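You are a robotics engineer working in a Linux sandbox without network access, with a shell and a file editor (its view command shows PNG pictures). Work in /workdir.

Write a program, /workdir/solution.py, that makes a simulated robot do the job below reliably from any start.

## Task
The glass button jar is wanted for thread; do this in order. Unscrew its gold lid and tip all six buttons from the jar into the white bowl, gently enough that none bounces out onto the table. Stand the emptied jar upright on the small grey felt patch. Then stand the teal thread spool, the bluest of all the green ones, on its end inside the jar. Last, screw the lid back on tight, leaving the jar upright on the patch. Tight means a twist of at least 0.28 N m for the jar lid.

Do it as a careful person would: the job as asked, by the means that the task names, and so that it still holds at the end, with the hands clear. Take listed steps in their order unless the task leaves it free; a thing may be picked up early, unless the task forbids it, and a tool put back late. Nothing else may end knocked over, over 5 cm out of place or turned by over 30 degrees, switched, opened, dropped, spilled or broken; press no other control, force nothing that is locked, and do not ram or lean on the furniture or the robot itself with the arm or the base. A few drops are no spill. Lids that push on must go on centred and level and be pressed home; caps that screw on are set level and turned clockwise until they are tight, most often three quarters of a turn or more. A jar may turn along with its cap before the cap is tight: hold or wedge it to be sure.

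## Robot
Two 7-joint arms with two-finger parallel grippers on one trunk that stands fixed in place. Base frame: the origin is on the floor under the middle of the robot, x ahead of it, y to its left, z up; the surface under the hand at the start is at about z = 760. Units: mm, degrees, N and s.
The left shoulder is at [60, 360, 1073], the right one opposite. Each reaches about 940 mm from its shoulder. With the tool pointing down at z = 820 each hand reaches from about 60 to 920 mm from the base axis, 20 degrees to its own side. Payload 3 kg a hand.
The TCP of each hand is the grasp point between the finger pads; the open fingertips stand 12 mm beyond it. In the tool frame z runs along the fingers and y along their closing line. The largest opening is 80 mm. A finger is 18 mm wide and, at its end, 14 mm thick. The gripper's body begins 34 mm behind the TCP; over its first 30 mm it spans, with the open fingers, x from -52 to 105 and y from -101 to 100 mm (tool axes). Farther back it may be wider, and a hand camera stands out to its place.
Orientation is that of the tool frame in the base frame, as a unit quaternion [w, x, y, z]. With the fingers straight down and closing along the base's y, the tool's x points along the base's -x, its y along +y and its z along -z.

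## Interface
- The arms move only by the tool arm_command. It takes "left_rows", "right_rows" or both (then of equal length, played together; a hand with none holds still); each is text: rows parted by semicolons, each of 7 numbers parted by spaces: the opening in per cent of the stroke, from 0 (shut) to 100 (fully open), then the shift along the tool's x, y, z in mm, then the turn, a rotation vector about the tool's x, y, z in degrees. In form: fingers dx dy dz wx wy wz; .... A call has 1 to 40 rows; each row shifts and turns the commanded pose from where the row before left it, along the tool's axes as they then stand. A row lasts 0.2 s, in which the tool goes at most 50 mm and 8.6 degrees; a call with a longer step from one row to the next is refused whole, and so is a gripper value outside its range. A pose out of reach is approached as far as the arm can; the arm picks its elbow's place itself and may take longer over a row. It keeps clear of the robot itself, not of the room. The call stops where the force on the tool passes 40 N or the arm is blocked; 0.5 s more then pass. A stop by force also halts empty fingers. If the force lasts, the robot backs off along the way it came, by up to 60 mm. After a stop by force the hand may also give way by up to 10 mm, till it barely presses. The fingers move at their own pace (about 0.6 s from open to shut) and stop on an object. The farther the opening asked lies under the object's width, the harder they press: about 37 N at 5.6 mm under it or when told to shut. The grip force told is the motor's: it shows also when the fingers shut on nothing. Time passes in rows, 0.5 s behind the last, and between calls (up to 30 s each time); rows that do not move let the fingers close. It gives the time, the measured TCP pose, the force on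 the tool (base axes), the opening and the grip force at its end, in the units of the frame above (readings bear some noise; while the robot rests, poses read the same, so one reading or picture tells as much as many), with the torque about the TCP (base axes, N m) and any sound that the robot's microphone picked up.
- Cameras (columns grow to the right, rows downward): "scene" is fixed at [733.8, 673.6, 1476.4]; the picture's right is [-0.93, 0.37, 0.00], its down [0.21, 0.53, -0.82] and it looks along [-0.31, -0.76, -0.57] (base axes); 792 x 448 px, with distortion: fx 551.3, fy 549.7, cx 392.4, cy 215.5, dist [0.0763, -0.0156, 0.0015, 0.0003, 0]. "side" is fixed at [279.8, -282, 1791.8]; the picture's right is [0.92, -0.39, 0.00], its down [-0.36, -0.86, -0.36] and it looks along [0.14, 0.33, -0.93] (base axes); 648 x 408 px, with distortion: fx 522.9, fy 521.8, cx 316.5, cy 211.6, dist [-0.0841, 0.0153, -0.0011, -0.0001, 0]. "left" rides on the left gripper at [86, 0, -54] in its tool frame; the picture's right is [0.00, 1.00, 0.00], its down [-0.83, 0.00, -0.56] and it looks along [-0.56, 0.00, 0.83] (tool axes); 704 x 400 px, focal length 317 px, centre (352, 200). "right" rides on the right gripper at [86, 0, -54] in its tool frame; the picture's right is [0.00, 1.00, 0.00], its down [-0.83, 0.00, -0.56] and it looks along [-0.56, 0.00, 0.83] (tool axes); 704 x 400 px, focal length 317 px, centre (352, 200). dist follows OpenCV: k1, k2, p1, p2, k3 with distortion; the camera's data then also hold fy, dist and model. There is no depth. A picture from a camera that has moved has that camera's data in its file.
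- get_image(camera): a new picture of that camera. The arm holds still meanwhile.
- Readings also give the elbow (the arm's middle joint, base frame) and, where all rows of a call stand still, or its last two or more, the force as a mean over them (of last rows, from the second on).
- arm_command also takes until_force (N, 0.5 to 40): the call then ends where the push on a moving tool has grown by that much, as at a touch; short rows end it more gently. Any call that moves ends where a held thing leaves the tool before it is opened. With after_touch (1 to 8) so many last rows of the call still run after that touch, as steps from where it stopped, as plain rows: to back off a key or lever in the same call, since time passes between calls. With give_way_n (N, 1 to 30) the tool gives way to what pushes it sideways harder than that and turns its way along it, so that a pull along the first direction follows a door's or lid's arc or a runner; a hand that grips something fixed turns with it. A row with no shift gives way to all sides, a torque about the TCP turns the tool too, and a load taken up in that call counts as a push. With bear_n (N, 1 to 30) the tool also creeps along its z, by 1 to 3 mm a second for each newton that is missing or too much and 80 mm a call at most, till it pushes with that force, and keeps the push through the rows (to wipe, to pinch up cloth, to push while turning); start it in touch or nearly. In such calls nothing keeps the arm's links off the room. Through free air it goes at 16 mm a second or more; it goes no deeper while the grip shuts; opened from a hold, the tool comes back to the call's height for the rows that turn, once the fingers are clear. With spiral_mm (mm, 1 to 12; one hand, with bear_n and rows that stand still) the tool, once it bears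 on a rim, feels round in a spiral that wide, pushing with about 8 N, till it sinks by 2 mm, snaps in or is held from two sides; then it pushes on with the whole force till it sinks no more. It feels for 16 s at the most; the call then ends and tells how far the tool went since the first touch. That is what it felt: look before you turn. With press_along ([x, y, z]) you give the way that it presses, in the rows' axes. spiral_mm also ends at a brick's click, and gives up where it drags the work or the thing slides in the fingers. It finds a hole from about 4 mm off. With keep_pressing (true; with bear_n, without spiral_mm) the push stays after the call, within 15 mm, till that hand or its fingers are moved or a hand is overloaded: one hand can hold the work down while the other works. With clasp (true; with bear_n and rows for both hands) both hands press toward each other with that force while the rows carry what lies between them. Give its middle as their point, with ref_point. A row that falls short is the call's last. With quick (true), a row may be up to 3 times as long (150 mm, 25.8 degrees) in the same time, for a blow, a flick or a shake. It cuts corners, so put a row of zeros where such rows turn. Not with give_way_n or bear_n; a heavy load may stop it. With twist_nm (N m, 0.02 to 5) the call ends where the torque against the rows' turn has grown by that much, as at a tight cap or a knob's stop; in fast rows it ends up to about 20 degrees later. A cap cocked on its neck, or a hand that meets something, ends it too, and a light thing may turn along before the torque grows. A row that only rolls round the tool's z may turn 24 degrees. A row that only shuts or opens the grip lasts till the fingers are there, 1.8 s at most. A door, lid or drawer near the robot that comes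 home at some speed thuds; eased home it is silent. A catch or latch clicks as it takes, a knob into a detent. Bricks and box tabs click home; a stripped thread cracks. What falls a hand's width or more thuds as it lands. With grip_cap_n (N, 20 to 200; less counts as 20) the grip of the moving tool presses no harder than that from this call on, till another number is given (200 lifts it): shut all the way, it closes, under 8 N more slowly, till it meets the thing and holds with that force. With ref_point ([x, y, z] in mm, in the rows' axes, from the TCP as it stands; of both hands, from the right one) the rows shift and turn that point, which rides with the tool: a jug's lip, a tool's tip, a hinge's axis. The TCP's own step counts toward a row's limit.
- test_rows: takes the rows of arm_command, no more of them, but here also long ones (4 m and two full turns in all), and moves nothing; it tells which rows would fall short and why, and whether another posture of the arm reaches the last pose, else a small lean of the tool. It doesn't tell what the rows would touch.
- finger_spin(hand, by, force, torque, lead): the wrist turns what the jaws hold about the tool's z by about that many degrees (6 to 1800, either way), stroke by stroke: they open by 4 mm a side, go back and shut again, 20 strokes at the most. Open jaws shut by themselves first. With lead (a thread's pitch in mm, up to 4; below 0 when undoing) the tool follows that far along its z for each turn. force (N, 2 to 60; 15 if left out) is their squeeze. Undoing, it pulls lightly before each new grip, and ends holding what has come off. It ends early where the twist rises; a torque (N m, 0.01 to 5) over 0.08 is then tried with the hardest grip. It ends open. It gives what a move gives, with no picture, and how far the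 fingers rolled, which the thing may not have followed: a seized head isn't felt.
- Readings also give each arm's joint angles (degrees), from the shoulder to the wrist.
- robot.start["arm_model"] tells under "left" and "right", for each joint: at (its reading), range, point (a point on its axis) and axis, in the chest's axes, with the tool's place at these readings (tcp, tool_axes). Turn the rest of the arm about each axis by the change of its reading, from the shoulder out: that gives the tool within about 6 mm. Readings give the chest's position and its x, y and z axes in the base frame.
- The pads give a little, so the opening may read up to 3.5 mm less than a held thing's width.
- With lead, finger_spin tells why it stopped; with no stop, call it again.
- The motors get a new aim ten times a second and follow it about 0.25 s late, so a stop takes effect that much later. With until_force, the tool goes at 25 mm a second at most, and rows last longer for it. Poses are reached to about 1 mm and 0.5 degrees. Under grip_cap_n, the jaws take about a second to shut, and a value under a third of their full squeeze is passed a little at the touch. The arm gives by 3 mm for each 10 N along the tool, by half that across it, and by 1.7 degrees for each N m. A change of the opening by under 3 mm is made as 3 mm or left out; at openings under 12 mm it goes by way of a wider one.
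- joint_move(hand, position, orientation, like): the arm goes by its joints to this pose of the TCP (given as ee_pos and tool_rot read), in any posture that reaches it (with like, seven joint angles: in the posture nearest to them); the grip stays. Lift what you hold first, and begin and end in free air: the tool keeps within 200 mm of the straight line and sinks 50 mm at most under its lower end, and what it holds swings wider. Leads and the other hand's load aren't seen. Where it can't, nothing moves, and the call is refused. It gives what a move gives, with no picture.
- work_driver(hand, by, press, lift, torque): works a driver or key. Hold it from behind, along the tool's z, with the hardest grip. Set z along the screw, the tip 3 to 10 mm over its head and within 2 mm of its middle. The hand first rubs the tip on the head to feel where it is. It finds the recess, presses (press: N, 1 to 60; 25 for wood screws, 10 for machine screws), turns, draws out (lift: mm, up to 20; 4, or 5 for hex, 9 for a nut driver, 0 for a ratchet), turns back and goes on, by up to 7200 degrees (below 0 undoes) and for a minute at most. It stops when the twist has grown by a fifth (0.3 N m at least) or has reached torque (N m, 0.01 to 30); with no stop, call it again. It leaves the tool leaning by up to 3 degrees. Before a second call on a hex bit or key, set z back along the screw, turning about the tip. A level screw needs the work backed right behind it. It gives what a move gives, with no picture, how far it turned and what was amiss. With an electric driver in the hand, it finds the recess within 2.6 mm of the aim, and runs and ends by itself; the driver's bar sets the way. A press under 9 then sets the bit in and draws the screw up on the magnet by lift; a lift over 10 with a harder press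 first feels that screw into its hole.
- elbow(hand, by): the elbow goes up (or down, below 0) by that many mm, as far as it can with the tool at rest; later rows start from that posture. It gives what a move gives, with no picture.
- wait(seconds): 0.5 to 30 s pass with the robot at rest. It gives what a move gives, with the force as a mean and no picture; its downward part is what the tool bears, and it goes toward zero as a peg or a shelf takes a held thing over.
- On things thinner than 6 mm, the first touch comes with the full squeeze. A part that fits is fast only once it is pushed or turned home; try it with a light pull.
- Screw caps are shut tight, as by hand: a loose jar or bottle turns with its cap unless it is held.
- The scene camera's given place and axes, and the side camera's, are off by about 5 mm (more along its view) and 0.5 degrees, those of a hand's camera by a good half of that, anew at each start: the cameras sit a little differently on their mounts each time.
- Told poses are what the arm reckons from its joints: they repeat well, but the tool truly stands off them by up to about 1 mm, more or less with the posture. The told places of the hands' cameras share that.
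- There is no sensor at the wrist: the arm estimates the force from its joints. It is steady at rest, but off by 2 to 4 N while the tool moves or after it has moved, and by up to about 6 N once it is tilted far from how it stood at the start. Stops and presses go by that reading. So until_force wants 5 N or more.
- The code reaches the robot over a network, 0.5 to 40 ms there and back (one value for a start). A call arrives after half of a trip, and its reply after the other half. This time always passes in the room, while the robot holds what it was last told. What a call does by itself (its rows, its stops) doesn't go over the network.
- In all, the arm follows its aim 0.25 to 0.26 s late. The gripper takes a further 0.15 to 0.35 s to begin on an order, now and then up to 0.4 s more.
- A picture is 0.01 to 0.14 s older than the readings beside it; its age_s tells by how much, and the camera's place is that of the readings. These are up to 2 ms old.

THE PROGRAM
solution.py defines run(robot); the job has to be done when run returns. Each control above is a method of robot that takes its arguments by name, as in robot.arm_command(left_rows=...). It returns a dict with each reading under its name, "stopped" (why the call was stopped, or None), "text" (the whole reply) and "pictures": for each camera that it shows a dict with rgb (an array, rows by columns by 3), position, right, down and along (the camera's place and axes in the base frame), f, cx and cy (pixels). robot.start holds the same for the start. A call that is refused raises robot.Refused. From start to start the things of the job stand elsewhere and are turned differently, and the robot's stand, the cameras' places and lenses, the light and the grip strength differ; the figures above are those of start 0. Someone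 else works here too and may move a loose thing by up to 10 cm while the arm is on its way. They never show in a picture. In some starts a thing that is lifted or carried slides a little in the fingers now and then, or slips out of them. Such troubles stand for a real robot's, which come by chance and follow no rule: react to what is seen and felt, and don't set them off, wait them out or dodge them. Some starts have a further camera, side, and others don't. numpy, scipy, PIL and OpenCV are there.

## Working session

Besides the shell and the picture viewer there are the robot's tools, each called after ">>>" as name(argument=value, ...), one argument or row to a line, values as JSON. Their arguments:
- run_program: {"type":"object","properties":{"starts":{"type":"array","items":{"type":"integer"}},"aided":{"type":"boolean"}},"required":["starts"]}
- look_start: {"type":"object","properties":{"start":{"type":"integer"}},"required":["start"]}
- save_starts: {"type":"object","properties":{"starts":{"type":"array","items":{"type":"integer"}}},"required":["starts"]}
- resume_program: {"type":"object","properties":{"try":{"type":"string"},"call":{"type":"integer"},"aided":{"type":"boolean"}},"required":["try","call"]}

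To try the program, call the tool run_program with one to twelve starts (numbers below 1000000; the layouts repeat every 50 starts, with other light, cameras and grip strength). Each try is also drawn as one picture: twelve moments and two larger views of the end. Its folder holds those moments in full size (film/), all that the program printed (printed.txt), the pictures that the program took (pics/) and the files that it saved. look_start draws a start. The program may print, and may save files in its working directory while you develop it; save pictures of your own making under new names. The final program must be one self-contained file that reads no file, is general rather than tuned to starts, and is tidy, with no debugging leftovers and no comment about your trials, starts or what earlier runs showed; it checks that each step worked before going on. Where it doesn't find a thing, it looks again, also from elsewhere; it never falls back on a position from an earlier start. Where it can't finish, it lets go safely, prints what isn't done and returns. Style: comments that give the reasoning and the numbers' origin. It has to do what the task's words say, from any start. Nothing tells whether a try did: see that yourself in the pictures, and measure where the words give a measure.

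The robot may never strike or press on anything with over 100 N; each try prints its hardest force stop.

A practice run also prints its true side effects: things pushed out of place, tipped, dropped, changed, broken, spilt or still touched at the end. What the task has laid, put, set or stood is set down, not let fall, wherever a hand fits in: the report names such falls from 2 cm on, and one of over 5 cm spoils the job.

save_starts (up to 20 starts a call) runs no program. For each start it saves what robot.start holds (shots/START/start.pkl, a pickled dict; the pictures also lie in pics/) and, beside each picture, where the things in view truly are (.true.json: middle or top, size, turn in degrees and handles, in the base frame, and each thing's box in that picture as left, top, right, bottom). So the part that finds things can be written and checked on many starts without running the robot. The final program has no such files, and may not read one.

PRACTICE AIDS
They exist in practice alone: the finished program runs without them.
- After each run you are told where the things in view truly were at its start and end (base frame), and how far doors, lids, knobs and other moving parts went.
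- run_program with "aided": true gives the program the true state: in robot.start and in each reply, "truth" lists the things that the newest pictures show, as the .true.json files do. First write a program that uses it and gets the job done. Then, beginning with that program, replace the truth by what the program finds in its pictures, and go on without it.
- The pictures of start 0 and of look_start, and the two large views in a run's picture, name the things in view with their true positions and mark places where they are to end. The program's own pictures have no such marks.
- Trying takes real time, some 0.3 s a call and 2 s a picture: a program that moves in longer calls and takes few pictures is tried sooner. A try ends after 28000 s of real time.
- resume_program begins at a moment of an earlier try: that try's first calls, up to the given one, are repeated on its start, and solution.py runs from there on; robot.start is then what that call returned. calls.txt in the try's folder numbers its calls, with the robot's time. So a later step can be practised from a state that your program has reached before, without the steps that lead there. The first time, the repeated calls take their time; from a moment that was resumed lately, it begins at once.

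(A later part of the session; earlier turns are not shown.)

```bash
cd /workdir && sed -n 1,420p src/f_job.py
```

```text
# ---------------------------------------------------------------- how things are held

def ball_ring(radius, z, size, count=6):
    return np.column_stack([circle(radius, z)[::60 // count], np.full(count, size)])


# Balls that cover what is carried, in its own frame.
JAR_BALLS = np.vstack([ball_ring(20, 15, 14), ball_ring(20, 38, 14), ball_ring(20, 60, 14), ball_ring(13, 86, 14)])
LID_BALLS = ball_ring(19, -7.5, 8)
SPOOL_BALLS = np.array([(0, 0, z, SPOOL_R) for z in (-12, 0, 12)], float)
PAD = np.array([0.0, 0.0, 2.0])   # middle of the pads, which run from -8 to 12 along the tool's z
PAD_CORNERS = np.array([(x, 0, z) for x in (-9, 9) for z in (-8, 12)], float)
# Angles, from the holder's line, between which the lid hand can swing without meeting the holder's
# camera. The shorter strokes are for places close to its shoulder.
OPENING = ((-40, 40), (-50, 10), (-50, -10))
CLOSING = tuple(ends[::-1] for ends in OPENING)
PITCH = 4.0      # mm that the lid rises in a full turn
TIGHT = 0.28     # N m, from the task
Hold = namedtuple("Hold", "cost holder heading postures ends")


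def carried(T, balls):
    return np.column_stack([balls[:, :3] @ T[:3, :3].T + T[:3, 3], balls[:, 3]])


def pads_at(point, R):
    return pose(point - R @ PAD, R)


def side_hold(jar, heading, back=0.0):
    """The holder's pose: camera on top, fingers on the straight part of the jar.

    Pitched down by 8 degrees at this height, the box under the gripper clears the table by 8 mm;
    6 mm short of the axis, the gripper's body clears the glass.
    """
    return pose(jar + 53 * Z - (6 + back) * toward(heading), tool(heading + 180, -82))


def side_approach(jar, heading):
    return [moved(side_hold(jar, heading, 75), 60 * Z), side_hold(jar, heading, 75), side_hold(jar, heading)]


def top_hold(top, heading, lean=25):
    """A hold on the lid or the neck. Leaning by 25 degrees, the hand clears the holder's camera."""
    return pads_at(top - Z, tool(heading, lean))


def stroke(top, heading, start, end, rise=0.0):
    """The lid hand's poses from one angle to another, counted from the holder's line."""
    parts = np.linspace(0, 1, int(abs(end - start) / 5) + 2)
    return [top_hold(top + s * rise * Z, heading + 180 + start + s * (end - start)) for s in parts]


def lid_work(top, heading, start, end):
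    """The lid hand's way down beside the holder's camera and through one stroke."""
    poses = stroke(top, heading, start, end)
    return [moved(poses[0], 80 * Z + 25 * toward(heading)), moved(poses[0], 35 * Z), *poses[::3], poses[-1]]


def spool_hold(centre, top, at=SPOOL_L / 2 - 1, lean=30):
    """A hold on the lying spool, so far from its centre toward the end that top points to.

    The steeper the lean, the higher the hold, or the box on the hand meets other spools.
    """
    return pads_at(centre + at * top + (4 + max(0, lean - 30) / 2) * Z, tool(heading_of(top), -lean))


def pouring(bowl, heading, roll, held):
    """Tool poses, 10 degrees apart, that tip the jar toward heading with its lip low over the bowl.

    held is the jar's pose in the tool frame, and roll is how far the fingers point off the heading.
    Buttons slide from about 100 degrees on, but the shoulder, 33 degrees flatter than the wall, can
    hold them up to 155; so the poses go on to 170.
    """
    held = held @ pose(np.zeros(3), turn(Z, heading_of(held[2, :3])))
    balls = np.vstack([JAR_BALLS, carried(np.linalg.inv(held), BALLS[LINK == 7, 1:])])
    jars, lifts = [], []
    for tilt in range(0, 171, 10):
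        tip = turn(Z, heading) @ turn(Y, tilt)
        # The jar starts beside the bowl. Buttons fly on for 2 to 6 cm, so the lip stays short of the middle.
        lip = bowl - np.interp(tilt, (0, 90, 140, 170), (100, 22, 22, 10)) * toward(heading)
        jars.append(pose(lip - tip @ (21, 0, JAR_H), tip @ turn(Z, roll)))
        x, y, z, size = carried(jars[-1], balls).T
        over = (np.hypot(x - bowl[0], y - bowl[1]) - BOWL_R + 3).clip(-50)
        rim = BOWL_H + np.sqrt(((size + 10) ** 2 - over ** 2).clip(0))
        floor = np.where(abs(over) < size + 10, np.maximum(rim, size), size + np.where(over < 0, 25, 12))
        # Upright, it is carried just higher than the rim: from there its camera sees the whole bowl.
        lifts.append(max((TABLE + floor - z).max(), np.interp(tilt, (0, 100), (JAR_H + BOWL_H + 10, 42))))
    # Smoothed upward, so that the jar does not bob.
    lifts = ndimage.uniform_filter1d(ndimage.maximum_filter1d(lifts, 3), 3)
    return [moved(jar, lift * Z) @ np.linalg.inv(held) for jar, lift in zip(jars, lifts)]


def laying_over(jar, heading, held):
    """Tool poses that lay the jar over toward heading, low above the table.

    It goes 10 degrees past level, so that a spool wedged between wall and floor comes free.
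    """
    balls = np.vstack([JAR_BALLS, carried(np.linalg.inv(held), BALLS[LINK == 7, 1:])])
    middle, poses = jar[:3, 3] + JAR_H / 2 * Z, []
    for tilt in range(0, 101, 10):
        T = pose(middle, turn(toward(heading + 90), tilt)) @ pose(-middle) @ jar
        _, _, z, size = carried(T, balls).T
        poses.append(moved(T, max(0, (TABLE + 18 + size - z).max()) * Z) @ np.linalg.inv(held))
    return poses


def upright(held, R, origin):
    """Tool pose near the orientation R that has the held thing upright, its origin at origin."""
    R = swing(R @ held[:3, 2], Z) @ R
    return pose(origin - R @ held[:3, 3], R)


# ---------------------------------------------------------------- the job

class Job:
    def __init__(self, robot):
        self.world = World()
        readings = dict(robot.start)
        self.left, self.right = (Hand(robot, side, readings, self.world) for side in ("left", "right"))
        self.left.other, self.right.other = self.right, self.left
        self.worker, self.holder = self.left, self.right
        self.jar = self.bowl = self.felt = self.lid = self.spool = None
        self.capped = True
        self.divide = None  # blueness that parts the teal thread from the other greens in this light
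        self.hold = None   # how the holder has the jar, as long as that stands
        self.tried = []    # places where work on the lid was begun
        self.flaws = []    # what went amiss and cannot be mended
        self.blind = {}    # for each thing, camera places from which it was last looked for in vain

    # ---- looking

    def rest(self, hand):
        if np.linalg.norm(hand.pose[:3, 3] - hand.rest_pose[:3, 3]) > 20:
            hand.reach([[hand.rest_pose]])

    def survey(self):
        """Look the table over with both cameras: where the job's things are, and what else is there."""
        pairs = []
        # Straight down, then ahead, then from high enough to see the tops of tall things.
        for x, z, lean in ((380, 1160, -19), (450, 1160, 0), (330, 1340, 10)):
            for hand, y in ((self.left, 260), (self.right, -260)):
                hand.fingers(80)
                hand.go(pose((x, y, z), tool(0, lean)), step=45)
                first = hand.shoot()
                hand.shift(45 * Y)
                pairs.append((first, hand.shoot()))
        views = [(shot, shot.hit(shot.centre, TABLE)) for shot, _ in pairs]
        lids = [find_lid(shot, TABLE + LID_TOP, middle, 480, CAPPED_SHAPE) for shot, middle in views[:4]]
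        lid = next((T[:3, 3] for T in lids if T is not None), None)
        bowl, felt = (max((find(shot, middle, 480) for shot, middle in views[:2]), key=lambda f: f[1])[0]
                      for find in (find_bowl, find_felt))
        spool, self.divide = teal_among_greens(views)

        # The near looks need the clutter, and the clutter map needs the job's things taken out.
        heights, bare = clutter_map(pairs)
        seen = [p for p in (lid, spool) + tuple(T[:3, 3] for T in (bowl, felt) if T is not None) if p is not None]
        self.world.set_clutter(heights * (grid_points()[..., 0] > min(p[0] for p in seen)))
        self.rest(self.holder)
        self.jar = None if lid is None else at_height(lid, TABLE)
        self.see_jar()
        self.calibrate(self.worker)
        self.bowl = None if bowl is None else bowl[:3, 3]
        self.felt = felt
        self.spool = None if spool is None else pose(spool)
        self.see_felt()
        self.see_bowl()
        self.see_jar()

        points = grid_points()
        places = [(self.jar, JAR_R), (self.bowl, BOWL_R), (self.felt[:3, 3], 64)]
        # Only what lies beyond the nearest of the job's things is sure to be table and not floor.
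        table = points[..., 0] > min(p[0] - 0.8 * radius for p, radius in places)
        own = np.any([apart(points, p) < radius + 22 for p, radius in places + [(p, 40) for p in seen if p is not spool]], 0)
        self.world.set_clutter(heights * (table & ~own))
        self.world.bare = ndimage.distance_transform_edt(np.pad(table & (bare | own), 1), CELL)[1:-1, 1:-1]
        self.rest(self.worker)
        self.calibrate(self.holder)
        self.rest(self.holder)

    def calibrate(self, hand):
        """Measure where the hand's camera truly sits, by looking at the lid from three sides."""
        for _ in range(3):
            top, sightings, headings = self.jar + LID_TOP * Z, [], list(range(0, 360, 20))
            for _ in range(3):
                try:
                    shot = hand.look(top, 145, (0, 20, -20), headings)
                except Trouble:
                    break
                shot.frame = shot.told
                T = find_lid(shot, top[2], top, 40, CAPPED_SHAPE, ANY_HEIGHT)
                if T is not None:
                    sightings.append((shot.told, T))
                used = heading_of(shot.told[:3, 0]) - 90
                headings = [h for h in headings if abs((h - used + 180) % 360 - 180) > 70]
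            if len(sightings) > 1:
                correction, misfit = camera_correction(sightings)
                if misfit < 2:
                    hand.correction = correction
                    return
            self.see_jar(hand)   # the sightings disagree: the jar may have been moved meanwhile
        raise Trouble(f"the {hand.side} camera could not be checked")

    def locate(self, name, find, guess, z, distance, hand=None, **directions):
        """Pose of a thing, from a near look at where it was; failing that, from other and wider looks."""
        hand = hand or self.worker
        looks = [] if guess is None else [(guess, True), (guess, True), (guess, False)]
        looks += [((x, y), False) for x in (350, 580, 780) for y in (50, 330, -230)]
        failed = self.blind.setdefault(name, [])
        for _ in range(len(looks) + 5):
            if not looks:
                break
            place, near = looks.pop(0)
            target = at_height(place, z)
            try:
                shot = hand.look(target, distance if near else 340, avoid=failed, **directions if near else {})
            except Trouble:
                continue
            T = find(shot, target, 110 if near else 300)
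            if T is None:
                failed.append(shot.place)
            elif near and apart(T[:3, 3], target) < 25:
                failed.clear()
                self.shot = shot
                return T
            else:
                looks.insert(0, (T[:3, 3], True))
        raise Trouble(f"the {name} was not found")

    def on_felt(self, p, inset=0.0):
        """Whether p lies over the felt, at least inset mm from its edges."""
        if self.felt is None:
            return False
        local = self.felt[:3, :3].T @ (p - self.felt[:3, 3])
        return (abs(local[:2]) < np.array(FELT_SIZE) / 2 - inset).all()

    def set_jar(self, p):
        self.jar = at_height(p, TABLE + FELT_H * self.on_felt(p))
        self.world.things["jar"] = (self.jar, JAR_R, LID_TOP + 3)

    def jar_in(self, shot, near, reach):
        """The standing jar in a picture, by its lid or else by the ring on its neck."""
        base = TABLE + FELT_H * self.on_felt(near)
        T = find_lid(shot, base + LID_TOP, near, reach, CAPPED_SHAPE, (5, 5, 3, 0.01, 0.01, 0.01))
        if T is not None and abs(T[2, 3] - base - LID_TOP) < 15:
            self.capped = True
            return moved(T, -LID_TOP * Z)
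        T = find_ring(shot, base, near, reach, (5, 5, 1, 0.01, 0.01, 0.01))
        self.capped &= T is None
        return T

    def see_jar(self, hand=None):
        self.set_jar(self.locate("jar", self.jar_in, self.jar, TABLE + LID_TOP, 170, hand)[:3, 3])

    def see_bowl(self):
        self.set_bowl(self.locate("bowl", lambda *view: find_bowl(*view)[0], self.bowl, TABLE + BOWL_H, 300)[:3, 3])

    def set_bowl(self, p):
        self.bowl = p
        self.world.things["bowl"] = (p, BOWL_R, BOWL_H)

    def see_felt(self):
        def round_the_jar(shot, near, reach):
            if "jar" in self.world.things:
                shot.shown[shot.cover(JAR_SHAPE + self.jar)] = 0
            jar = self.holder.pose[:3, 3] if self.holder.cargo else self.jar
            return find_felt(shot, near, reach, jar, self.felt)[0]

        guess, directions = None if self.felt is None else self.felt[:3, 3], {}
        if self.on_felt(self.jar, -20):   # with the jar on it, most of it shows from beside a long edge
            along = heading_of(self.felt[:3, 0])
            directions = dict(headings=[along + a for a in (60, 90, 120, 240, 270, 300)], slants=(25, -25, 12, -12))
        self.felt = self.locate("felt", round_the_jar, guess, TABLE, 290, **directions)

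    def see_lid(self):
        def lying(shot, near, reach):
            T = find_lid(shot, TABLE + LID_H, near, reach, slack=(5, 5, 2, 0.01, 0.01, 0.01))
            return T if T is not None and abs(T[2, 3] - TABLE - LID_H) < 8 else None

        self.set_lid(self.locate("lid", lying, self.lid, TABLE + LID_H, 190)[:3, 3])

    def set_lid(self, p):
        self.lid = at_height(p, TABLE + LID_H + FELT_H * self.on_felt(p))
        self.world.things["lid"] = (self.lid - LID_H * Z, LID_R, LID_H)

    def see_spool(self):
        guess = None if self.spool is None else self.spool[:3, 3]
        self.set_spool(self.locate("teal spool", lambda *view: find_spool(*view, self.divide), guess, TABLE + SPOOL_R, 200))

    def set_spool(self, T):
        self.spool = T
        self.world.things["spool"] = (at_height(T[:3, 3], TABLE), 30, 2 * (T[2, 3] - TABLE))

    def free_spots(self, near, radius, count=8):
        """Places on the bare table with so much room round them, the nearest first."""
        points = grid_points()
        room = self.world.bare.copy()
        for foot, size, _ in [*self.world.things.values(), (self.felt[:3, 3], 75, 0)]:
            room = np.minimum(room, apart(points, foot) - size)
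        points = points[room > radius]
        spots = []
        while len(points) and len(spots) < count:
            spots.append(points[apart(points, near).argmin()])
            points = points[apart(points, spots[-1]) > 60]
        return spots

    # ---- carrying

    def take(self, hand, name, T, balls, width):
        """Shut the fingers on a thing at the pose T, and from now on plan with it in the hand."""
        hand.fingers(0)
        if not hand.holds(width):
            raise Trouble(f"the {name} is not in the fingers")
        hand.held = np.linalg.inv(hand.pose) @ T
        hand.held[1, 3] = 0   # the fingers have centred it between them
        hand.load, hand.width, hand.cargo = carried(hand.held, balls), width, name
        self.world.things.pop(name, None)

    def descend(self, hand, T, spare=1.0):
        """Feel down onto a hold. Something in the way ends that well short of it."""
        if hand.feel(T, step=4) and np.linalg.norm(hand.pose[:3, 3] - T[:3, 3]) > spare:
            raise Trouble(f"the {hand.side} hand met something")
        if np.linalg.norm(hand.pose[:3, 3] - T[:3, 3]) < 4 and spare <= 1:
            hand.go(T)

    def set_down(self, hand, T, above=15):
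        """Lower what the hand holds until it rests, at about the tool pose T, and let go."""
        hand.go(moved(T, above * Z), step=above)
        if not hand.feel(moved(T, -15 * Z), step=1.5, force=5):
            raise Trouble(f"the {hand.cargo} found nothing to stand on")
        where = hand.pose @ hand.held
        {"jar": self.set_jar, "lid": self.set_lid}.get(hand.cargo, lambda p: self.set_spool(where))(where[:3, 3])
        hand.fingers(min(80, hand.width + 25))

    def level_paths(self, hand, goals):
        """Ways to each goal that keep the jar upright: up, over and round, down; each with a cost.

        The jar may slide or slip out on the way, so it is best kept low and not over the bowl.
        """
        here, paths = hand.pose, []
        for goal in goals:
            spin = (heading_of(goal[:3, 1]) - heading_of(here[:3, 1]) + 180) % 360 - 180
            line = np.linspace(here[:3, 3], goal[:3, 3], 31)
            routes = [(line[15], lift, lift / 30) for lift in (0, 45, 95)]
            if apart(line, self.bowl).min() < BOWL_R + JAR_R:
                aside = 180 * toward(heading_of(line[-1] - line[0]) + 90)
                routes = [(line[15], 70, 5)] + [(self.bowl + side * aside, lift, 0.5 + lift / 30)
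                                                for side in (1, -1) for lift in (0, 45)]
            for via, lift, cost in routes:
                z = line[:, 2].min() + lift
                start, end = (moved(T, max(0, z - T[2, 3]) * Z) for T in (here, goal))
                for angle in (spin, spin - 360 * np.sign(spin)) if abs(spin) > 120 else (spin,):
                    middle = pose(at_height(via, z), turn(Z, angle / 2) @ here[:3, :3])
                    paths.append((cost, [start, middle, end, goal]))
        return paths

    def carry_jar(self, hand, places):
        """Carry the jar upright and low to the handiest of these places, and stand it there."""
        R = hand.pose[:3, :3]
        stands = [upright(hand.held, turn(Z, a) @ R, p) for p in places for a in range(-180, 180, 15)]
        if not stands:
            return False
        costs, paths = zip(*self.level_paths(hand, [moved(T, 22 * Z) for T in stands]))
        whole = [path + [moved(path[-1], -22 * Z)] for path in paths]
        for _, i, _ in hand.rank(whole, True, costs)[:12]:
            path, goal = paths[i], paths[i][-1]
            if hand.can_follow(whole[i]):
                place = (goal @ hand.held)[:3, 3] - 22 * Z
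                hand.go(*path, step=18, twist=5)
                if hand is self.holder:
                    self.see_jar_in_hand()
                self.set_down(hand, upright(hand.held, goal[:3, :3], place))
                return True
        return False

    # ---- the jar

    def holds(self, jar, strokes):
        """Ways to hold the jar from the side, best first, that leave room for one of the strokes.

        Close to the left shoulder that arm is too folded to close the jar; the hands then change
        parts. A cost over 11 means joints within a few degrees of their limits.
        """
        headings, holds = range(-180, 180, 10), []
        for holder in (self.right, self.left) if strokes is CLOSING else (self.holder,):
            worker = holder.other
            parked = worker.rank([[worker.rest_pose]], skip=("jar",))
            for cost, i, way in holder.rank([side_approach(jar, h) for h in headings], skip=("jar",),
                                            other_q=parked[0][2][0] if parked else None)[:14]:
                work = worker.rank([lid_work(jar + LID_TOP * Z, headings[i], *ends) for ends in strokes],
                                   bias=(0, 2.5, 4.5), skip=("jar",), other_q=way[-1], paired=True)
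                holds += [Hold(cost + more, holder, headings[i], way, strokes[k]) for more, k, _ in work[:1]]
                if not strokes:
                    holds.append(Hold(cost, holder, headings[i], way, None))
            if any(hold.cost < 7 for hold in holds):
                break
        return sorted((hold for hold in holds if hold.cost < 11 or not strokes), key=lambda hold: hold.cost)

    def plan_hold(self, strokes):
        """Look at the jar and give the ways to hold it.

        If there are none, or the lid has twice given trouble in this place, it is moved first.
        """
        self.rest(self.holder)
        self.see_jar()
        holds = self.holds(self.jar, strokes)
        if not holds or sum(apart(p, self.jar) < 30 for p, kind in self.tried if strokes and kind is strokes) > 1:
            self.shift_jar(self.workplaces(self.jar, strokes))
            self.see_jar()
            holds = self.holds(self.jar, strokes)
        if not holds:
            raise Trouble("the jar cannot be held")
        self.tried.append((self.jar, strokes))
        self.worker, self.holder = holds[0].holder.other, holds[0].holder
        return [hold for hold in holds if hold.holder is self.holder]

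    def hold_jar(self, holds):
        """Take the standing jar from the side."""
        holder = self.holder
        holder.fingers(80)
```

```bash
cd /workdir && sed -n 420,800p src/f_job.py
```

```text
        holder.fingers(80)
        for hold in holds[:4]:
            path = side_approach(self.jar, hold.heading)
            if holder.try_travel(hold.postures[0], path[0]) and holder.can_follow(path[1:]):
                break
        else:
            raise Trouble("the jar cannot be held")
        # The open fingers have 8 mm to spare on each side, so look once more at each stage.
        for back in (75, 40, 0):
            T = self.jar_in(holder.shoot(), self.jar, 60)
            if T is None or apart(T[:3, 3], self.jar) > 30:
                raise Trouble("the jar is no longer where it was")
            self.set_jar(T[:3, 3])
            if back:
                holder.go(side_hold(self.jar, hold.heading, back), step=15)
        self.hold = hold
        self.descend(holder, side_hold(self.jar, hold.heading))
        self.take(holder, "jar", pose(self.jar), JAR_BALLS, 2 * JAR_R)
        self.jar = at_height((holder.pose @ holder.held)[:3, 3], self.jar[2])

    def release_jar(self):
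        """Open the holder and draw it back the way it came, or upward if the arm has no room for that."""
        holder = self.holder
        if holder.cargo and self.hold:
            self.set_jar(self.jar)
        holder.fingers(80)
        self.hold = None
        back = unit(at_height(-holder.pose[:3, 2], 0))
        paths = [[moved(holder.pose, d * back + 3 * Z), moved(holder.pose, d * back + up * Z)]
                 for d, up in ((75, 60), (45, 80), (5, 90))]
        first, last = next(filter(holder.can_follow, paths), paths[-1])
        # A stretched arm swerves by 15 mm if it sets off briskly, and would brush the jar.
        shift = (first - holder.pose)[:3, 3]
        holder.go(*(moved(holder.pose, s * s * shift) for s in np.linspace(0, 1, 30)[1:]), last, step=15)

    def see_jar_in_hand(self):
        """A carried jar may have slid or swung in the fingers; the ring on its neck shows that."""
        holder = self.holder
        shot = holder.shoot()
        T = find_held_ring(shot, holder.pose, holder.pose @ holder.held)
        if not holder.holds(2 * JAR_R):
            raise Trouble("the jar slipped")
        if T is not None:
            holder.held = np.linalg.inv(holder.pose) @ T
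            holder.load = carried(holder.held, JAR_BALLS)
        return shot

    def lift_jar(self):
        """Lift the held jar clear of the table, and make sure that it has come along."""
        holder = self.holder
        self.hold = None
        holder.shift(22 * Z, step=8)
        self.see_jar_in_hand()
        if np.linalg.inv(holder.held)[2, 3] > 64:   # from 66 mm up the glass narrows and gives no hold
            self.stand_here(holder)
            raise Trouble("the jar slid in the fingers")

    def workplaces(self, near, strokes=()):
        """Free places where both hands can work on the jar, the easy ones near the given one first."""
        jar = self.world.things.pop("jar", None)
        between = at_height(self.left.arm.shoulder + self.right.arm.shoulder, TABLE) / 2 + 330 * X
        spots = [p for p in self.free_spots((at_height(near, TABLE) + between) / 2, JAR_R + 40, 10) if apart(p, near) > 50]
        costs = [(hold.cost + apart(p, near) / 100, p) for p in spots for hold in self.holds(p, strokes)[:1]]
        if jar:
            self.world.things["jar"] = jar
        return [p for _, p in sorted(costs, key=lambda c: c[0])[:3]]

    def shift_jar(self, places):
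        """Move the jar with the worker, by its lid or neck, where the holder cannot do it."""
        worker = self.worker
        top = self.jar + (LID_TOP if self.capped else JAR_H + 0.5) * Z
        holds = [top_hold(top, h, lean) for h in range(-180, 180, 30) for lean in (25, 10)]
        worker.fingers(80)
        T = holds[worker.reach([[moved(T, 80 * Z), T] for T in holds], skip=("jar",))]
        was, seen = self.jar, self.jar_in(worker.shoot(), self.jar, 60)
        if seen is None or apart(seen[:3, 3], was) > 15:
            raise Trouble("the jar is no longer where it was")
        self.set_jar(seen[:3, 3])
        T = moved(T, self.jar - was)
        worker.go(moved(T, 30 * Z))
        self.descend(worker, T)
        self.take(worker, "jar", pose(self.jar), JAR_BALLS, 2 * LID_R if self.capped else 48)
        if places and apart(places[0], self.jar) < 45:   # so short a way needs only to clear the felt's edge
            worker.shift(7 * Z, step=3)
            self.set_down(worker, upright(worker.held, worker.pose[:3, :3], places[0]), 5)
        else:
            worker.shift(22 * Z, step=8)
            if not self.carry_jar(worker, places):
                raise Trouble("the jar cannot be carried there")
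        worker.shift(70 * Z)

    # ---- step 1: the lid comes off

    def lid_hand_over(self, hold):
        """Bring the worker over the jar, at the angle where its strokes begin."""
        path = lid_work(self.jar + LID_TOP * Z, hold.heading, *hold.ends)
        self.worker.reach([path], skip=("jar",), other_q=hold.postures[-1], paired=True)
        if not self.worker.can_follow(path[1:]):
            raise Trouble("the arm has no room to turn the lid here")

    def grip_lid(self, top):
        """Shut the worker's fingers on the lid of the held jar, and give its top's place as they feel it.

        Off centre, the two arms bend toward each other by just as much as they miss.
        """
        hands = (self.worker, self.holder)
        before = [hand.read("ee_pos") for hand in hands]
        self.take(self.worker, "lid", pose(top), LID_BALLS, 2 * LID_R)
        own, other = (hand.read("ee_pos") - p for hand, p in zip(hands, before))
        closing = unit(at_height(self.worker.pose[:3, 1], 0))
        return top + closing * np.clip((own - other) @ closing, -4, 4)

    def open_jar(self):
        worker, holder = self.worker, self.holder
        holds = self.plan_hold(OPENING)
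        if not self.capped:   # the lid came off in an earlier attempt
            return self.see_lid()
        self.rest(worker)
        self.hold_jar(holds)
        heading, (start, end), holding = self.hold.heading, self.hold.ends, holder.aim
        worker.fingers(80)
        self.lid_hand_over(self.hold)
        seen = self.jar_in(worker.shoot(), self.jar, 20)
        if seen is None or not self.capped:
            raise Trouble("the lid was lost from sight")
        top = (at_height(seen[:3, 3], self.jar[2]) + self.jar) / 2 + LID_TOP * Z   # both cameras count alike
        first = stroke(top, heading, start, end)[0]
        worker.go(moved(first, 30 * Z))
        self.descend(worker, first, 3)
        rise = PITCH * (end - start) / 360
        for turned in range(end - start, 900, end - start):
            top = self.grip_lid(top)
            poses = stroke(top, heading, start, end, rise)
            if worker.follow(poses[1:], twist=5):
                raise Trouble("the lid would not turn")
            # The thread is a little over three quarters of a turn long: from there on, try a light pull.
            top = top + rise * (turned < 360) * Z
            if turned > 340:
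                if not worker.feel(moved(poses[-1], 14 * Z), step=1.5, force=7):
                    break
                worker.follow(poses[-1:], step=2)
                holder.follow([holding])   # the stop has left it where the pull took it
            worker.fingers(70)
            worker.go(*stroke(top, heading, end, start), twist=8)
        else:
            raise Trouble("the lid does not come off")
        self.capped, self.lid = False, top
        worker.go(moved(worker.pose, 20 * Z), moved(worker.pose, 30 * Z + 45 * toward(heading)), step=15)
        self.put_aside(worker, self.lid_spots())

    def lid_spots(self):
        """Free places for the lid, the handy ones first.

        It should not lie in the way of the hand that will hold the jar on the felt, and the other
        hand should reach it with ease.
        """
        felt = self.felt[:3, 3]
        spots = self.free_spots((felt + self.worker.pose[:3, 3]) / 2, 72, 20)
        for hold in self.holds(felt, CLOSING)[:1]:
            corridor = np.linspace(felt, felt - 260 * toward(hold.heading), 10)
            picks = [[top_hold(p + LID_H * Z, h)] for p in spots for h in range(0, 360, 60)]
            easy = {i // 6 for cost, i, _ in hold.holder.other.rank(picks, other_q=hold.holder.arm.postures(hold.holder.rest_pose)[0]) if cost < 6}
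            order = sorted(range(len(spots)), key=lambda i: (i not in easy, apart(corridor, spots[i]).min() < 150))
            spots = [spots[i] for i in order]
        return spots

    def put_aside(self, hand, spots):
        """Lay the lid or the spool on one of these spots, the first ones by preference."""
        R, held = hand.pose[:3, :3], hand.held
        if hand.cargo == "lid":
            level, height = swing(R @ held[:3, 2], Z) @ R, LID_H
        else:   # the spool lies stable on its side, so it is put down that way
            R = min((tool(0, lean) for lean in range(-60, 61, 5)), key=lambda R: abs(R[2] @ held[:3, 2]))
            level, height = swing(R @ held[:3, 2], unit(at_height(R @ held[:3, 2], 0))) @ R, SPOOL_R + 0.5
        goals = [spun(pose(p + height * Z - level @ held[:3, 3], level), p, a)
                 for p in spots for a in range(0, 360, 30)]
        paths = [[moved(T, 45 * Z), moved(T, 6 * Z)] for T in goals]
        bias = np.arange(len(paths)) // 12 * 0.3
        if hand.cargo == "spool":   # it is to lie so that its end is easy to take next
            ends = [spool_hold(*(T @ held)[:3, [3, 2]].T) for T in goals]
            costs = {i: cost for cost, i, _ in hand.rank([[backed(T, 75), T] for T in ends], load=NO_LOAD)}
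            bias += [costs.get(i, 30) for i in range(len(goals))]
        self.set_down(hand, goals[hand.reach(paths, bias=bias)])
        hand.shift(80 * Z)

    # ---- step 2: the buttons go into the bowl

    def pour(self):
        holder = self.holder
        if holder.cargo != "jar":
            self.see_bowl()
            holds = self.plan_hold(())
            self.rest(self.worker)
            self.hold_jar(holds)
        self.rest(self.worker)
        self.lift_jar()
        doubt = True
        for _ in range(4):
            way, carry = self.plan_pour()
            holder.go(*carry, step=18, twist=5)
            if self.tip(way, doubt):
                return
            was = self.bowl
            self.see_bowl()
            self.rest(self.worker)
            doubt = apart(self.bowl, was) > 10   # if it is where it was, the holder just can't see it
        raise Trouble("the bowl does not stay in its place")

    def tip(self, way, doubt):
        """Tip the jar out and right it again. Tells whether that was done.

        Up to 90 degrees the buttons stay in, and the holder's camera checks the bowl past the jar.
        From there it goes at 7 degrees a second, so that they start to slide on a slight slope.
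        """
        holder = self.holder
        for stage, end, twist in ((0, 6, 5), (6, 9, 5), (9, 17, 1.5)):
            shot = self.see_jar_in_hand()
            holder.hide_load(shot)
            bowl, _ = find_bowl(shot, self.bowl, 15, least=0.3)
            if bowl is not None:
                self.set_bowl(bowl[:3, 3])
            poses = pouring(self.bowl, *way, holder.held)
            if bowl is None and doubt:
                holder.go(*poses[stage::-1], step=20, twist=7)
                return False
            holder.go(*poses[stage + 1:end + 1], step=3 * twist, twist=twist)
        holder.go(*poses[:-5:-1], *poses[-3:], twist=5)   # rocking back and forth frees a jam in the neck
        holder.go(*poses[::-1], step=20, twist=7)
        self.see_jar_in_hand()
        return True

    def plan_pour(self):
        """The handiest direction and roll for tipping, and the way to where the tipping begins."""
        holder = self.holder
        ways = [(h, roll) for h in range(-180, 180, 20) for roll in (-75, -50, -25, 0, 25, 50, 75)]
        tips = [pouring(self.bowl, *way, holder.held) for way in ways]
        # The gripper keeps the mouth 3 cm higher in some rolls than in others; a short fall is gentler.
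        falls = [np.mean([(T @ holder.held @ (0, 0, JAR_H, 1))[2] for T in tip[10:15]]) - TABLE for tip in tips]
        ways, costs, paths = zip(*[(way, cost + fall / 10, path + tip[1:]) for way, tip, fall in zip(ways, tips, falls)
                                   for cost, path in self.level_paths(holder, tip[:1])])
        clear = []
        for cost, i, postures in holder.rank(paths, True, costs, skip=("bowl",)):
            # Jar and arm must keep off the bowl on their way there; only when tipped may the jar dip in.
            carry = len(densify([holder.pose, *paths[i][:4]], 45, 12))
            cost += holder.strain(postures[None, 1:carry])[0] / 2
            if np.isfinite(cost + holder.strain(postures[None, carry:], load=NO_LOAD)[0]):
                clear.append((cost, i))
        for _, i in sorted(clear):
            if holder.can_follow(paths[i]):
                return ways[i], paths[i][:4]
        raise Trouble("no way to pour from this hold")

    # ---- step 3: the jar stands on the felt

    def felt_places(self):
        """The felt's middle, or a place along it if only that lets both hands work there later."""
        middle, along = self.felt[:3, 3], self.felt[:3, 0]
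        # The jar's base has 19 mm to spare along the felt.
        return next(([p] for p in (middle, middle + 14 * along, middle - 14 * along) if self.holds(p, CLOSING)), [middle])

    def check_empty(self):
        """Look straight down into the jar on the felt, and tip it again if a button stayed in."""
        for again in range(3):
            if again:
                self.pour()
            self.jar_to_felt()
            if not buttons_in(self.worker.look(self.jar + LID_TOP * Z, 150, (0,)), self.jar):
                break
        else:
            self.flaws.append("something still showed in the jar after it was tipped three times")
        self.check_bowl()

    def check_bowl(self):
        """Buttons should show in the bowl and none beside it. A spill can't be undone, only told."""
        self.see_bowl()
        self.shot.shown[self.shot.cover(JAR_SHAPE + self.jar)] = 0
        spots = dark_spots(self.shot, self.bowl, 160)
        outside = [p for p in spots if apart(p, self.bowl) > BOWL_R + 15 and apart(p, self.lid) > LID_R + 25
                   and not self.on_felt(p, -15) and self.world.bare[cell_of(p)] > 30]
        # One button covers about 70 points of the grid.
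        if (apart(spots, self.bowl) < BOWL_R).sum() < 40 or len(outside) > 40:
            self.flaws.append("not all buttons seem to lie in the bowl")

    def jar_to_felt(self):
        holder = self.holder
        for inset in (29, 29, 29, 26, 20):   # its foot has a radius of 29 mm; at last, most of it has to do
            self.see_felt()
            if holder.cargo != "jar":
                self.see_jar()
                if self.on_felt(self.jar, inset):
                    return
                self.shift_jar([self.felt[:3, 3]] if self.capped else self.felt_places())
                continue
            self.rest(self.worker)
            if not (self.carry_jar(holder, self.felt_places())
                    or self.carry_jar(holder, self.workplaces(self.felt[:3, 3]))
                    or self.carry_jar(holder, self.free_spots(holder.pose[:3, 3], JAR_R + 20))):
                raise Trouble("nowhere to stand the jar")
            self.release_jar()
            self.rest(holder)
        raise Trouble("the jar is not on the felt")

    # ---- step 4: the spool stands in the jar

    def spool_grips(self):
        """Holds on the spool as it lies or stands: (tool pose, spool pose, fit for the jar).

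        A hold fit for the jar is on the end that will be the top. The spool's z points to that end.
        """
        centre, axis = self.spool[:3, 3], self.spool[:3, 2]
        if abs(axis[2]) > 0.5:
            return [(pads_at(centre + (SPOOL_L / 2 - 3) * Z, tool(h, 40)), pose(centre), True)
                    for h in range(0, 360, 30)]
        taken, grips = obstacles_round(self.shot, self.spool) - centre, []
        for top in (axis, -axis):
            lengthwise, across = taken @ top, taken @ np.cross(Z, top)
            for at, lean in ((SPOOL_L / 2 - 1, 30), (SPOOL_L / 2 - 1, 36), (0, 0), (0, 15), (0, 30), (10, 33), (8, 38), (8, 42)):
                # A slanting finger covers this much; it is 14 mm thick and stands off by 3.5.
                if ((lengthwise > at - 15) & (lengthwise < at + 11 + lean / 3) & (abs(across) < 37.5)).sum() < 6:
                    grips.append((spool_hold(centre, top, at, lean), pose(centre, swing(Z, top)), at > 20))
        return grips

    def roll_spool(self):
        """Roll the spool away from its neighbours under the shut fingertips, to make room."""
        worker, centre, axis = self.worker, self.spool[:3, 3], self.spool[:3, 2]
        taken, across = obstacles_round(self.shot, self.spool) - centre, np.cross(Z, axis)
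        beside = taken[abs(taken @ axis) < SPOOL_L / 2] @ across
        gaps = [np.sort(np.append(side * beside[side * beside > 0], [90] * 4))[3] for side in (1, -1)]
        out = across if gaps[0] > gaps[1] else -across
        # The spool goes half as far as the fingertips, and 24 mm is all that their width allows.
        distance = min(24, 42 - min(gaps), abs(gaps[0] - gaps[1]) / 2)
        if distance < 3:
            raise Trouble("there is no room round the spool")
        paths = []
        for R in [tool(heading_of(top), lean) for top in (axis, -axis) for lean in (10, -10, -20, -30, -36, -42)]:
            tip = min(PAD_CORNERS @ R.T, key=lambda corner: corner[2])
            T = pose(centre + SPOOL_R * Z - distance / 2 * out - tip, R)
            end = moved(T, 2 * distance * out)
            paths.append([backed(T, 60), moved(T, 5 * Z), T, end, moved(backed(end, 45), 20 * Z)])
        worker.fingers(0)
        path = paths[worker.reach(paths, skip=("spool",))]
        shift = self.spool_shift()
        worker.go(moved(path[1], shift), step=15)
        if not worker.feel(moved(path[2], shift - 6 * Z), step=1, force=5):
            raise Trouble("the fingertips missed the spool")
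        # 1.8 mm into the arm's give are about 6 N: enough for the pads to drive it.
        press = moved(worker.pose, -1.8 * Z)
        worker.follow([press, moved(press, 2 * distance * out), moved(press, 2 * distance * out + 5 * Z)], step=4)
        worker.go(moved(backed(worker.pose, 45), 20 * Z))
        self.set_spool(moved(self.spool, distance * out))

    def spool_shift(self):
        """A last look from the hand's present pose: how far the spool is from where it was taken to be."""
        shot = self.worker.shoot()
        T, share = fit_outline([(shot, tealness(shot, self.divide))], SPOOL_SHAPE, self.spool, ON_TABLE, 8)
        if share < 0.4 or apart(T[:3, 3], self.spool[:3, 3]) > 8:
            raise Trouble("the spool is no longer where it was")
        shift = T[:3, 3] - self.spool[:3, 3]
        self.set_spool(T)
        return shift

    def pick_spool(self):
        """Pick the spool up, and tell whether the hold is fit for the jar."""
        worker = self.worker
        for _ in range(4):
            self.see_spool()
            grips = self.spool_grips()
            paths = [[backed(T, 55), T] for T, _, _ in grips]
            if worker.rank(paths, skip=("spool",)):
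                break
            self.roll_spool()
        worker.fingers(42)
        # Leaning by over 33 degrees, the box on the hand may come to rest on other spools.
        bias = [10 * (not fit) + max(0, angle_between(T[:3, 2], -Z) - 33) / 2 for T, _, fit in grips]
        T, spool, fit = grips[worker.reach(paths, skip=("spool",), bias=bias)]
        shift = self.spool_shift()
        worker.go(moved(backed(T, 35), shift))
        self.descend(worker, moved(T, shift), 6)
        self.take(worker, "spool", moved(spool, shift), SPOOL_BALLS, 2 * SPOOL_R)
        worker.go(moved(worker.pose, 12 * Z), moved(backed(worker.pose, 45), 25 * Z), step=12)
        self.see_spool_in_hand(worker.shoot())
```

```bash
cd /workdir && sed -n 800,1140p src/f_job.py
```

```text
        self.see_spool_in_hand(worker.shoot())
        return fit

    def see_spool_in_hand(self, *shots):
        worker = self.worker
        # In the hand's shadow it looks less blue by up to 0.15.
        T, share = fit_outline([(shot, tealness(shot, self.divide - 0.15)) for shot in shots], SPOOL_SHAPE,
                               worker.pose @ worker.held, (4, 4, 4, 6, 6, 6), 8)
        if share < 0.3 or not worker.holds(2 * SPOOL_R):
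            raise Trouble("the spool slipped")
        worker.held = np.linalg.inv(worker.pose) @ T
        worker.load = carried(worker.held, SPOOL_BALLS)

    def over_mouth(self, R, clearance):
        """Tool pose with the held spool upright over the jar, its lower end so far above the rim."""
        return upright(self.worker.held, R, self.jar + (JAR_H + clearance + STUB + SPOOL_L / 2) * Z)

    def into_mouth(self, R):
        """The same, lowered until the pads are just above the rim: they don't fit through it."""
        T = self.over_mouth(R, 0)
        lowest = (PAD_CORNERS @ T[:3, :3].T + T[:3, 3])[:, 2].min()
        return moved(T, (self.jar[2] + JAR_H + 1.5 - lowest) * Z)

    def line_up(self, R):
        """Bring the held spool upright over the middle of the mouth, where it has 2.5 mm of play.

        A camera judges well only across its view. So the holder looks on from the side, and
        the ring, which both see, ties the two pictures together.
        """
        worker, holder = self.worker, self.holder
        ahead = heading_of(R[:, 2])
        sides = [(ahead + side * angle, slant) for side in (1, -1) for angle in (90, 110, 130) for slant in (60, 70)]
        try:
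            holder.reach([[holder.view(self.jar + (JAR_H + 10) * Z, 240, h + flip, -slant if flip else slant)]
                         for h, slant in sides for flip in (0, 180)])
        except Trouble:
            pass   # one view has to do; the way down is felt for in any case
        for _ in range(5):
            shots = [worker.shoot(), holder.shoot()]
            shots[1].hide_gripper(worker.pose, worker.read("opening"), 3)
            rings = [find_ring(shot, self.jar[2], self.jar, 30, (5, 5, 2, 0.01, 0.01, 0.01)) for shot in shots]
            if rings[0] is None:
                raise Trouble("the jar is no longer where it was")
            self.set_jar(rings[0][:3, 3])
            if rings[1] is None:
                shots.pop()
            else:
                shots[1].frame = moved(shots[1].frame, (rings[0] - rings[1])[:3, 3])
            self.see_spool_in_hand(*shots)
            T = self.over_mouth(R, 8)
            if np.linalg.norm(T[:3, 3] - worker.pose[:3, 3]) < 0.8:
                break
            worker.go(T, step=8)

    def insert_spool(self):
        worker = self.worker
        for _ in range(4):
            if self.pick_spool():
                break
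            self.put_aside(worker, self.free_spots((self.jar + self.spool[:3, 3]) / 2, 72))
        else:
            raise Trouble("no hold on the spool's end")
        turns = [tool(h, 60) for h in range(0, 360, 20)]
        R = turns[worker.reach([[self.over_mouth(R, 35), self.into_mouth(R)] for R in turns], skip=("jar",))]
        # The camera is under the hand now. 15 mm over the rim it still clears the jar, wherever
        # that may be, and sees the spool and the ring in one picture.
        worker.go(self.over_mouth(R, 15), step=10)
        self.line_up(R)
        self.descend(worker, self.into_mouth(R), 4)
        worker.fingers(55)
        worker.go(moved(worker.pose, 25 * Z), moved(backed(worker.pose, 50), 60 * Z))
        self.spool = pose(self.jar)
        self.rest(self.holder)

    def rock_jar(self):
        """Stand a leaning spool up. With the jar on its side the spool comes to lie along the glass,
        and it stays there while the jar is slowly stood up again."""
        holder = self.holder
        holds = self.plan_hold(())
        self.rest(self.worker)
        self.hold_jar(holds)
        self.lift_jar()
        inward = unit(at_height(holder.arm.shoulder - self.jar, 0))   # a stretched arm has to draw in first
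        paths = [[holder.pose] + laying_over(moved(holder.pose @ holder.held, shift), h, holder.held)
                 for h in range(0, 360, 30) for shift in (0 * Z, 120 * inward + 50 * Z)]
        ranked = holder.rank(paths, from_here=True, bias=[(path[-1][2, 3] - TABLE) / 30 for path in paths])
        path = next((paths[i] for _, i, _ in ranked if holder.can_follow(paths[i])), None)
        if path is None:
            raise Trouble("no room to rock the jar")
        holder.go(*path, step=10, twist=4)
        holder.go(*path[::-1], step=6, twist=2.5)
        self.see_jar_in_hand()
        self.stand_here(holder)
        self.release_jar()
        self.rest(holder)

    def spool_to_jar(self):
        self.rest(self.holder)
        self.jar_to_felt()
        if self.spool_in_jar() is None:
            self.insert_spool()
        self.keep_spool_upright()

    def keep_spool_upright(self):
        for _ in range(3):
            lean = self.spool_in_jar()
            if lean is None:
                raise Trouble("the spool is not in the jar")
            if lean < 2.5:
                return
            self.rock_jar()
        raise Trouble("the spool leans in the jar")

    def spool_in_jar(self):
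        self.see_jar()
        return spool_lean(self.worker.look(self.jar + JAR_H * Z, 200, (0,)), self.jar)

    # ---- step 5: the lid goes back on

    def pick_lid(self):
        worker = self.worker
        self.see_lid()
        worker.fingers(80)
        holds = [top_hold(self.lid, h) for h in range(0, 360, 30)]
        T = holds[worker.reach([[moved(T, 80 * Z), moved(T, 3 * Z)] for T in holds], skip=("lid",))]
        was, shot = self.lid, worker.shoot()
        seen = find_lid(shot, was[2], was, 40, slack=(5, 5, 1, 0.01, 0.01, 0.01))
        if seen is None or apart(seen[:3, 3], was) > 15:
            raise Trouble("the lid is no longer where it was")
        self.set_lid(seen[:3, 3])
        worker.go(moved(T, self.lid - was + 25 * Z))
        self.descend(worker, moved(T, self.lid - was), 3)
        self.take(worker, "lid", pose(self.lid), LID_BALLS, 2 * LID_R)
        worker.shift(60 * Z, step=12)
        if open_side_up(shot, seen[:3, 3]):
            self.pass_lid()
            raise Trouble("the lid lay open side up and had to be turned over")

    def pass_lid(self):
        """Turn the held lid over: the other hand takes it from the far face and becomes the worker."""
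        giver, taker = self.worker, self.holder
        middle = (giver.arm.shoulder + taker.arm.shoulder) / 2 + 400 * X
        across = swing(Z, unit(taker.arm.shoulder - giver.arm.shoulder))
        over = pose(-LID_H * Z, turn(X, 180))
        closing = heading_of((giver.held @ over)[1, :3])   # the two pairs of fingers are to cross
        holds = [top_hold(np.zeros(3), closing + flip, 0) for flip in (0, 180)]
        lids = [pose(middle, turn(Z, yaw) @ across @ turn(Z, roll)) for yaw in (-25, 0, 25) for roll in range(0, 360, 30)]
        gives = [[lid @ np.linalg.inv(giver.held @ over)] for lid in lids]
        takes = [[[lid @ moved(T, 100 * Z), lid @ T] for T in holds] for lid in lids]
        costs = {i: cost + more for cost, i, way in giver.rank(gives)
                 for more, _, _ in taker.rank(takes[i], other_q=way[-1], paired=True)[:1]}
        i = giver.reach(gives, bias=[costs.get(i, 100) for i in range(len(lids))])
        taker.fingers(80)
        T = takes[i][taker.reach(takes[i], paired=True)][-1]
        taker.go(backed(T, 25))
        self.descend(taker, T, 3)
        self.take(taker, "lid", lids[i], LID_BALLS, 2 * LID_R)
        giver.fingers(80)
        self.worker, self.holder = taker, giver
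        giver.shift(90 * T[:3, 2], step=15)
        self.rest(giver)

    def seat_lid(self):
        """Set the held lid level on the neck, by the holder's camera, and give its top's place."""
        worker, holder = self.worker, self.holder
        self.see_jar_in_hand()
        neck = (holder.pose @ holder.held)[:3] @ (0, 0, RING_H, 1)
        top = at_height(neck, self.jar[2] + LID_TOP + 3)   # the lid rests 3 mm above where it is tight
        R = worker.pose[:3, :3]
        # 20 mm higher its skirt, 12 mm deep, clears the rim even if the lid has swung in the fingers.
        worker.go(upright(worker.held, R, top + 40 * Z))
        worker.go(upright(worker.held, R, top + 20 * Z), step=8)
        for _ in range(4):
            shot = holder.shoot()
            shot.hide_gripper(worker.pose, worker.read("opening"), 2)
            T, share = fit_outline([(shot, goldness(shot))], LID_SHAPE, worker.pose @ worker.held, (3, 3, 3, 5, 5, 5), 6)
            if share < 0.4 or not worker.holds(2 * LID_R):
                raise Trouble("the lid slipped")
            worker.held = np.linalg.inv(worker.pose) @ T
            if apart(T[:3, 3], top) < 0.7 and angle_between(T[:3, 2], Z) < 1.5:
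                break
            worker.go(upright(worker.held, R, top + 16 * Z), step=8)
        touched = worker.feel(upright(worker.held, R, top - 5 * Z), step=1, force=5)
        if touched and (worker.pose @ worker.held)[2, 3] > top[2] + 3:   # it has only 1.5 mm of play on the rim
            worker.follow([worker.pose], bear_n=6, spiral_mm=3, press_along=(-worker.pose[2, :3]).tolist())
            worker.aim = worker.pose
        rest = (worker.pose @ worker.held)[:3, 3]
        if not touched or rest[2] > top[2] + 3:
            worker.shift(25 * Z, step=5)
            raise Trouble("the lid does not sit on the neck")
        return rest

    def close_jar(self):
        self.rest(self.holder)
        self.see_jar()
        if not self.capped:   # the last chance to look inside
            self.keep_spool_upright()
        holds = self.plan_hold(CLOSING)
        worker, holder = self.worker, self.holder
        self.rest(holder)
        if not self.capped:   # otherwise it is on from an earlier attempt
            self.pick_lid()
        self.lid_hand_over(holds[0])
        self.hold_jar(holds)
        self.lid_hand_over(self.hold)
        if self.capped:
            top = self.jar + (LID_TOP + 1.5) * Z
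            worker.fingers(80)
            worker.go(moved(stroke(top, self.hold.heading, *self.hold.ends)[0], 30 * Z))
        else:
            top = self.seat_lid()
            worker.fingers(70)
            self.capped = True
        twist = self.screw_down(top)
        worker.fingers(80)
        worker.go(moved(worker.pose, 35 * Z), moved(worker.pose, 80 * Z + 25 * toward(self.hold.heading)))
        shot = holder.shoot()
        T, share = fit_outline([(shot, goldness(shot))], CAPPED_SHAPE, pose(self.jar + LID_TOP * Z), ANY_WAY, 6)
        self.release_jar()
        # A cocked lid feels tight too, but it slants and stands high.
        if share > 0.5 and (angle_between(T[:3, 2], Z) > 6 or T[2, 3] > self.jar[2] + LID_TOP + 2.5):
            self.open_jar()
            raise Trouble("the lid sat crooked")
        if twist < 1.5 * TIGHT:
            raise Trouble("the lid is not tight")
        print(f"The lid is tightened to about {twist:.2f} N m.")
        self.let_go()

    def screw_down(self, top):
        """Turn the lid clockwise until it is tight, and give the greatest twist that was felt.

        The hands feel the twist with opposite signs; their mean is good to about 0.1 N m. It grows
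        by 0.02 N m a degree, and from 0.7 on the fingers slip, so the aim is 0.6.
        """
        worker, holder = self.worker, self.holder
        heading, (start, end) = self.hold.heading, self.hold.ends
        lowest, best, unloaded = self.jar[2] + LID_TOP, 0.0, []

        def reading():
            return (worker.read("moment")[2] - holder.read("moment")[2]) / 2

        for _ in range(720 // (start - end)):
            worker.go(top_hold(top, heading + 180 + start), twist=8, step=8)
            top = self.grip_lid(top)
            unloaded.append(reading())
            sink = max(PITCH * (end - start) / 360, lowest - top[2])
            worker.follow(stroke(top, heading, start, end, sink)[1:], twist=5, twist_nm=0.3)
            angle, beyond = (heading_of(worker.aim[:3, 1]) - 90 - heading) % 360 - 180, 0
            # From the first resistance on, go by small steps and read the twist after each.
            while True:
                twist = reading() - np.median(unloaded)
                best = max(best, twist)
                if best > 0.6 or beyond > 14:
                    return best
                if angle < end + 1:
                    break
                step = min(np.interp(twist, (0.1, 0.2, 0.5), (8, 4, 1.5)), angle - end)
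                angle -= step
                beyond += step * (best > 1.5 * TIGHT)
                worker.follow([top_hold(top + sink * Z, heading + 180 + angle)])
            top = top + sink * Z
            worker.fingers(70)
            worker.go(*stroke(top, heading, angle, start), twist=8)
        return best

    # ---- when something goes wrong

    def free_worker(self):
        worker = self.worker
        if worker.cargo and worker.holds(worker.width):
            if worker.cargo == "jar":
                self.stand_here(worker)
            elif worker.cargo == "spool" or not self.on_neck():
                worker.shift(40 * Z, step=10)
                self.put_aside(worker, self.free_spots(worker.pose[:3, 3], 72))
        if worker.cargo:
            worker.fingers(80)
        if worker.pose[2, 3] < TABLE + 170:
            worker.shift(70 * Z)

    def on_neck(self):
        """Whether the lid in the worker's fingers is down on the jar."""
        top = (self.worker.pose @ self.worker.held)[:3, 3]
        return apart(top, self.jar) < 10 and top[2] < self.jar[2] + LID_TOP + 8

    def free_holder(self):
        holder = self.holder
        if holder.cargo and holder.holds(holder.width) and self.hold is None:
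            if not self.carry_jar(holder, self.free_spots(holder.pose[:3, 3], JAR_R + 20)):
                self.stand_here(holder)
        if holder.pose[2, 3] < TABLE + 100:
            self.release_jar()
        elif holder.cargo:
            holder.fingers(80)

    def stand_here(self, hand):
        below = at_height((hand.pose @ hand.held)[:3, 3], TABLE + FELT_H)
        self.set_down(hand, upright(hand.held, hand.pose[:3, :3], below))

    def let_go(self):
        """Put down whatever is still held and bring both hands clear."""
        acts = [self.free_worker, self.free_holder, lambda: self.rest(self.worker), lambda: self.rest(self.holder)]
        for _ in range(4):   # one arm may have been in the other's way
            if all([self.attempt("letting go", act) for act in acts]):
                break
        self.worker, self.holder = self.left, self.right

    def attempt(self, name, step):
        try:
            step()
            return True
        except (Trouble, self.worker.robot.Refused) as trouble:
            print(f"While {name}: {trouble}")
            return False

    def persist(self, name, step):
        """Try a step until it works, each time anew with empty hands. Tells whether it did."""
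        for _ in range(8):
            if self.attempt(name, step):
                return True
            self.let_go()
            if self.left.cargo or self.right.cargo:
                break
        return False


def run(robot):
    job = Job(robot)
    steps = [("finding the things", job.survey), ("unscrewing the lid", job.open_jar),
             ("tipping the buttons into the bowl", job.pour), ("standing the emptied jar on the felt", job.check_empty),
             ("standing the spool in the jar", job.spool_to_jar), ("screwing the lid on", job.close_jar),
             ("leaving the jar on the felt", job.jar_to_felt)]
    for number, (name, step) in enumerate(steps):
        if not job.persist(name, step):
            print("Not done:", ", ".join(name for name, _ in steps[number:]))
            return
    job.let_go()
    print("Finished, but " + " and ".join(job.flaws) if job.flaws else "Done.")
```

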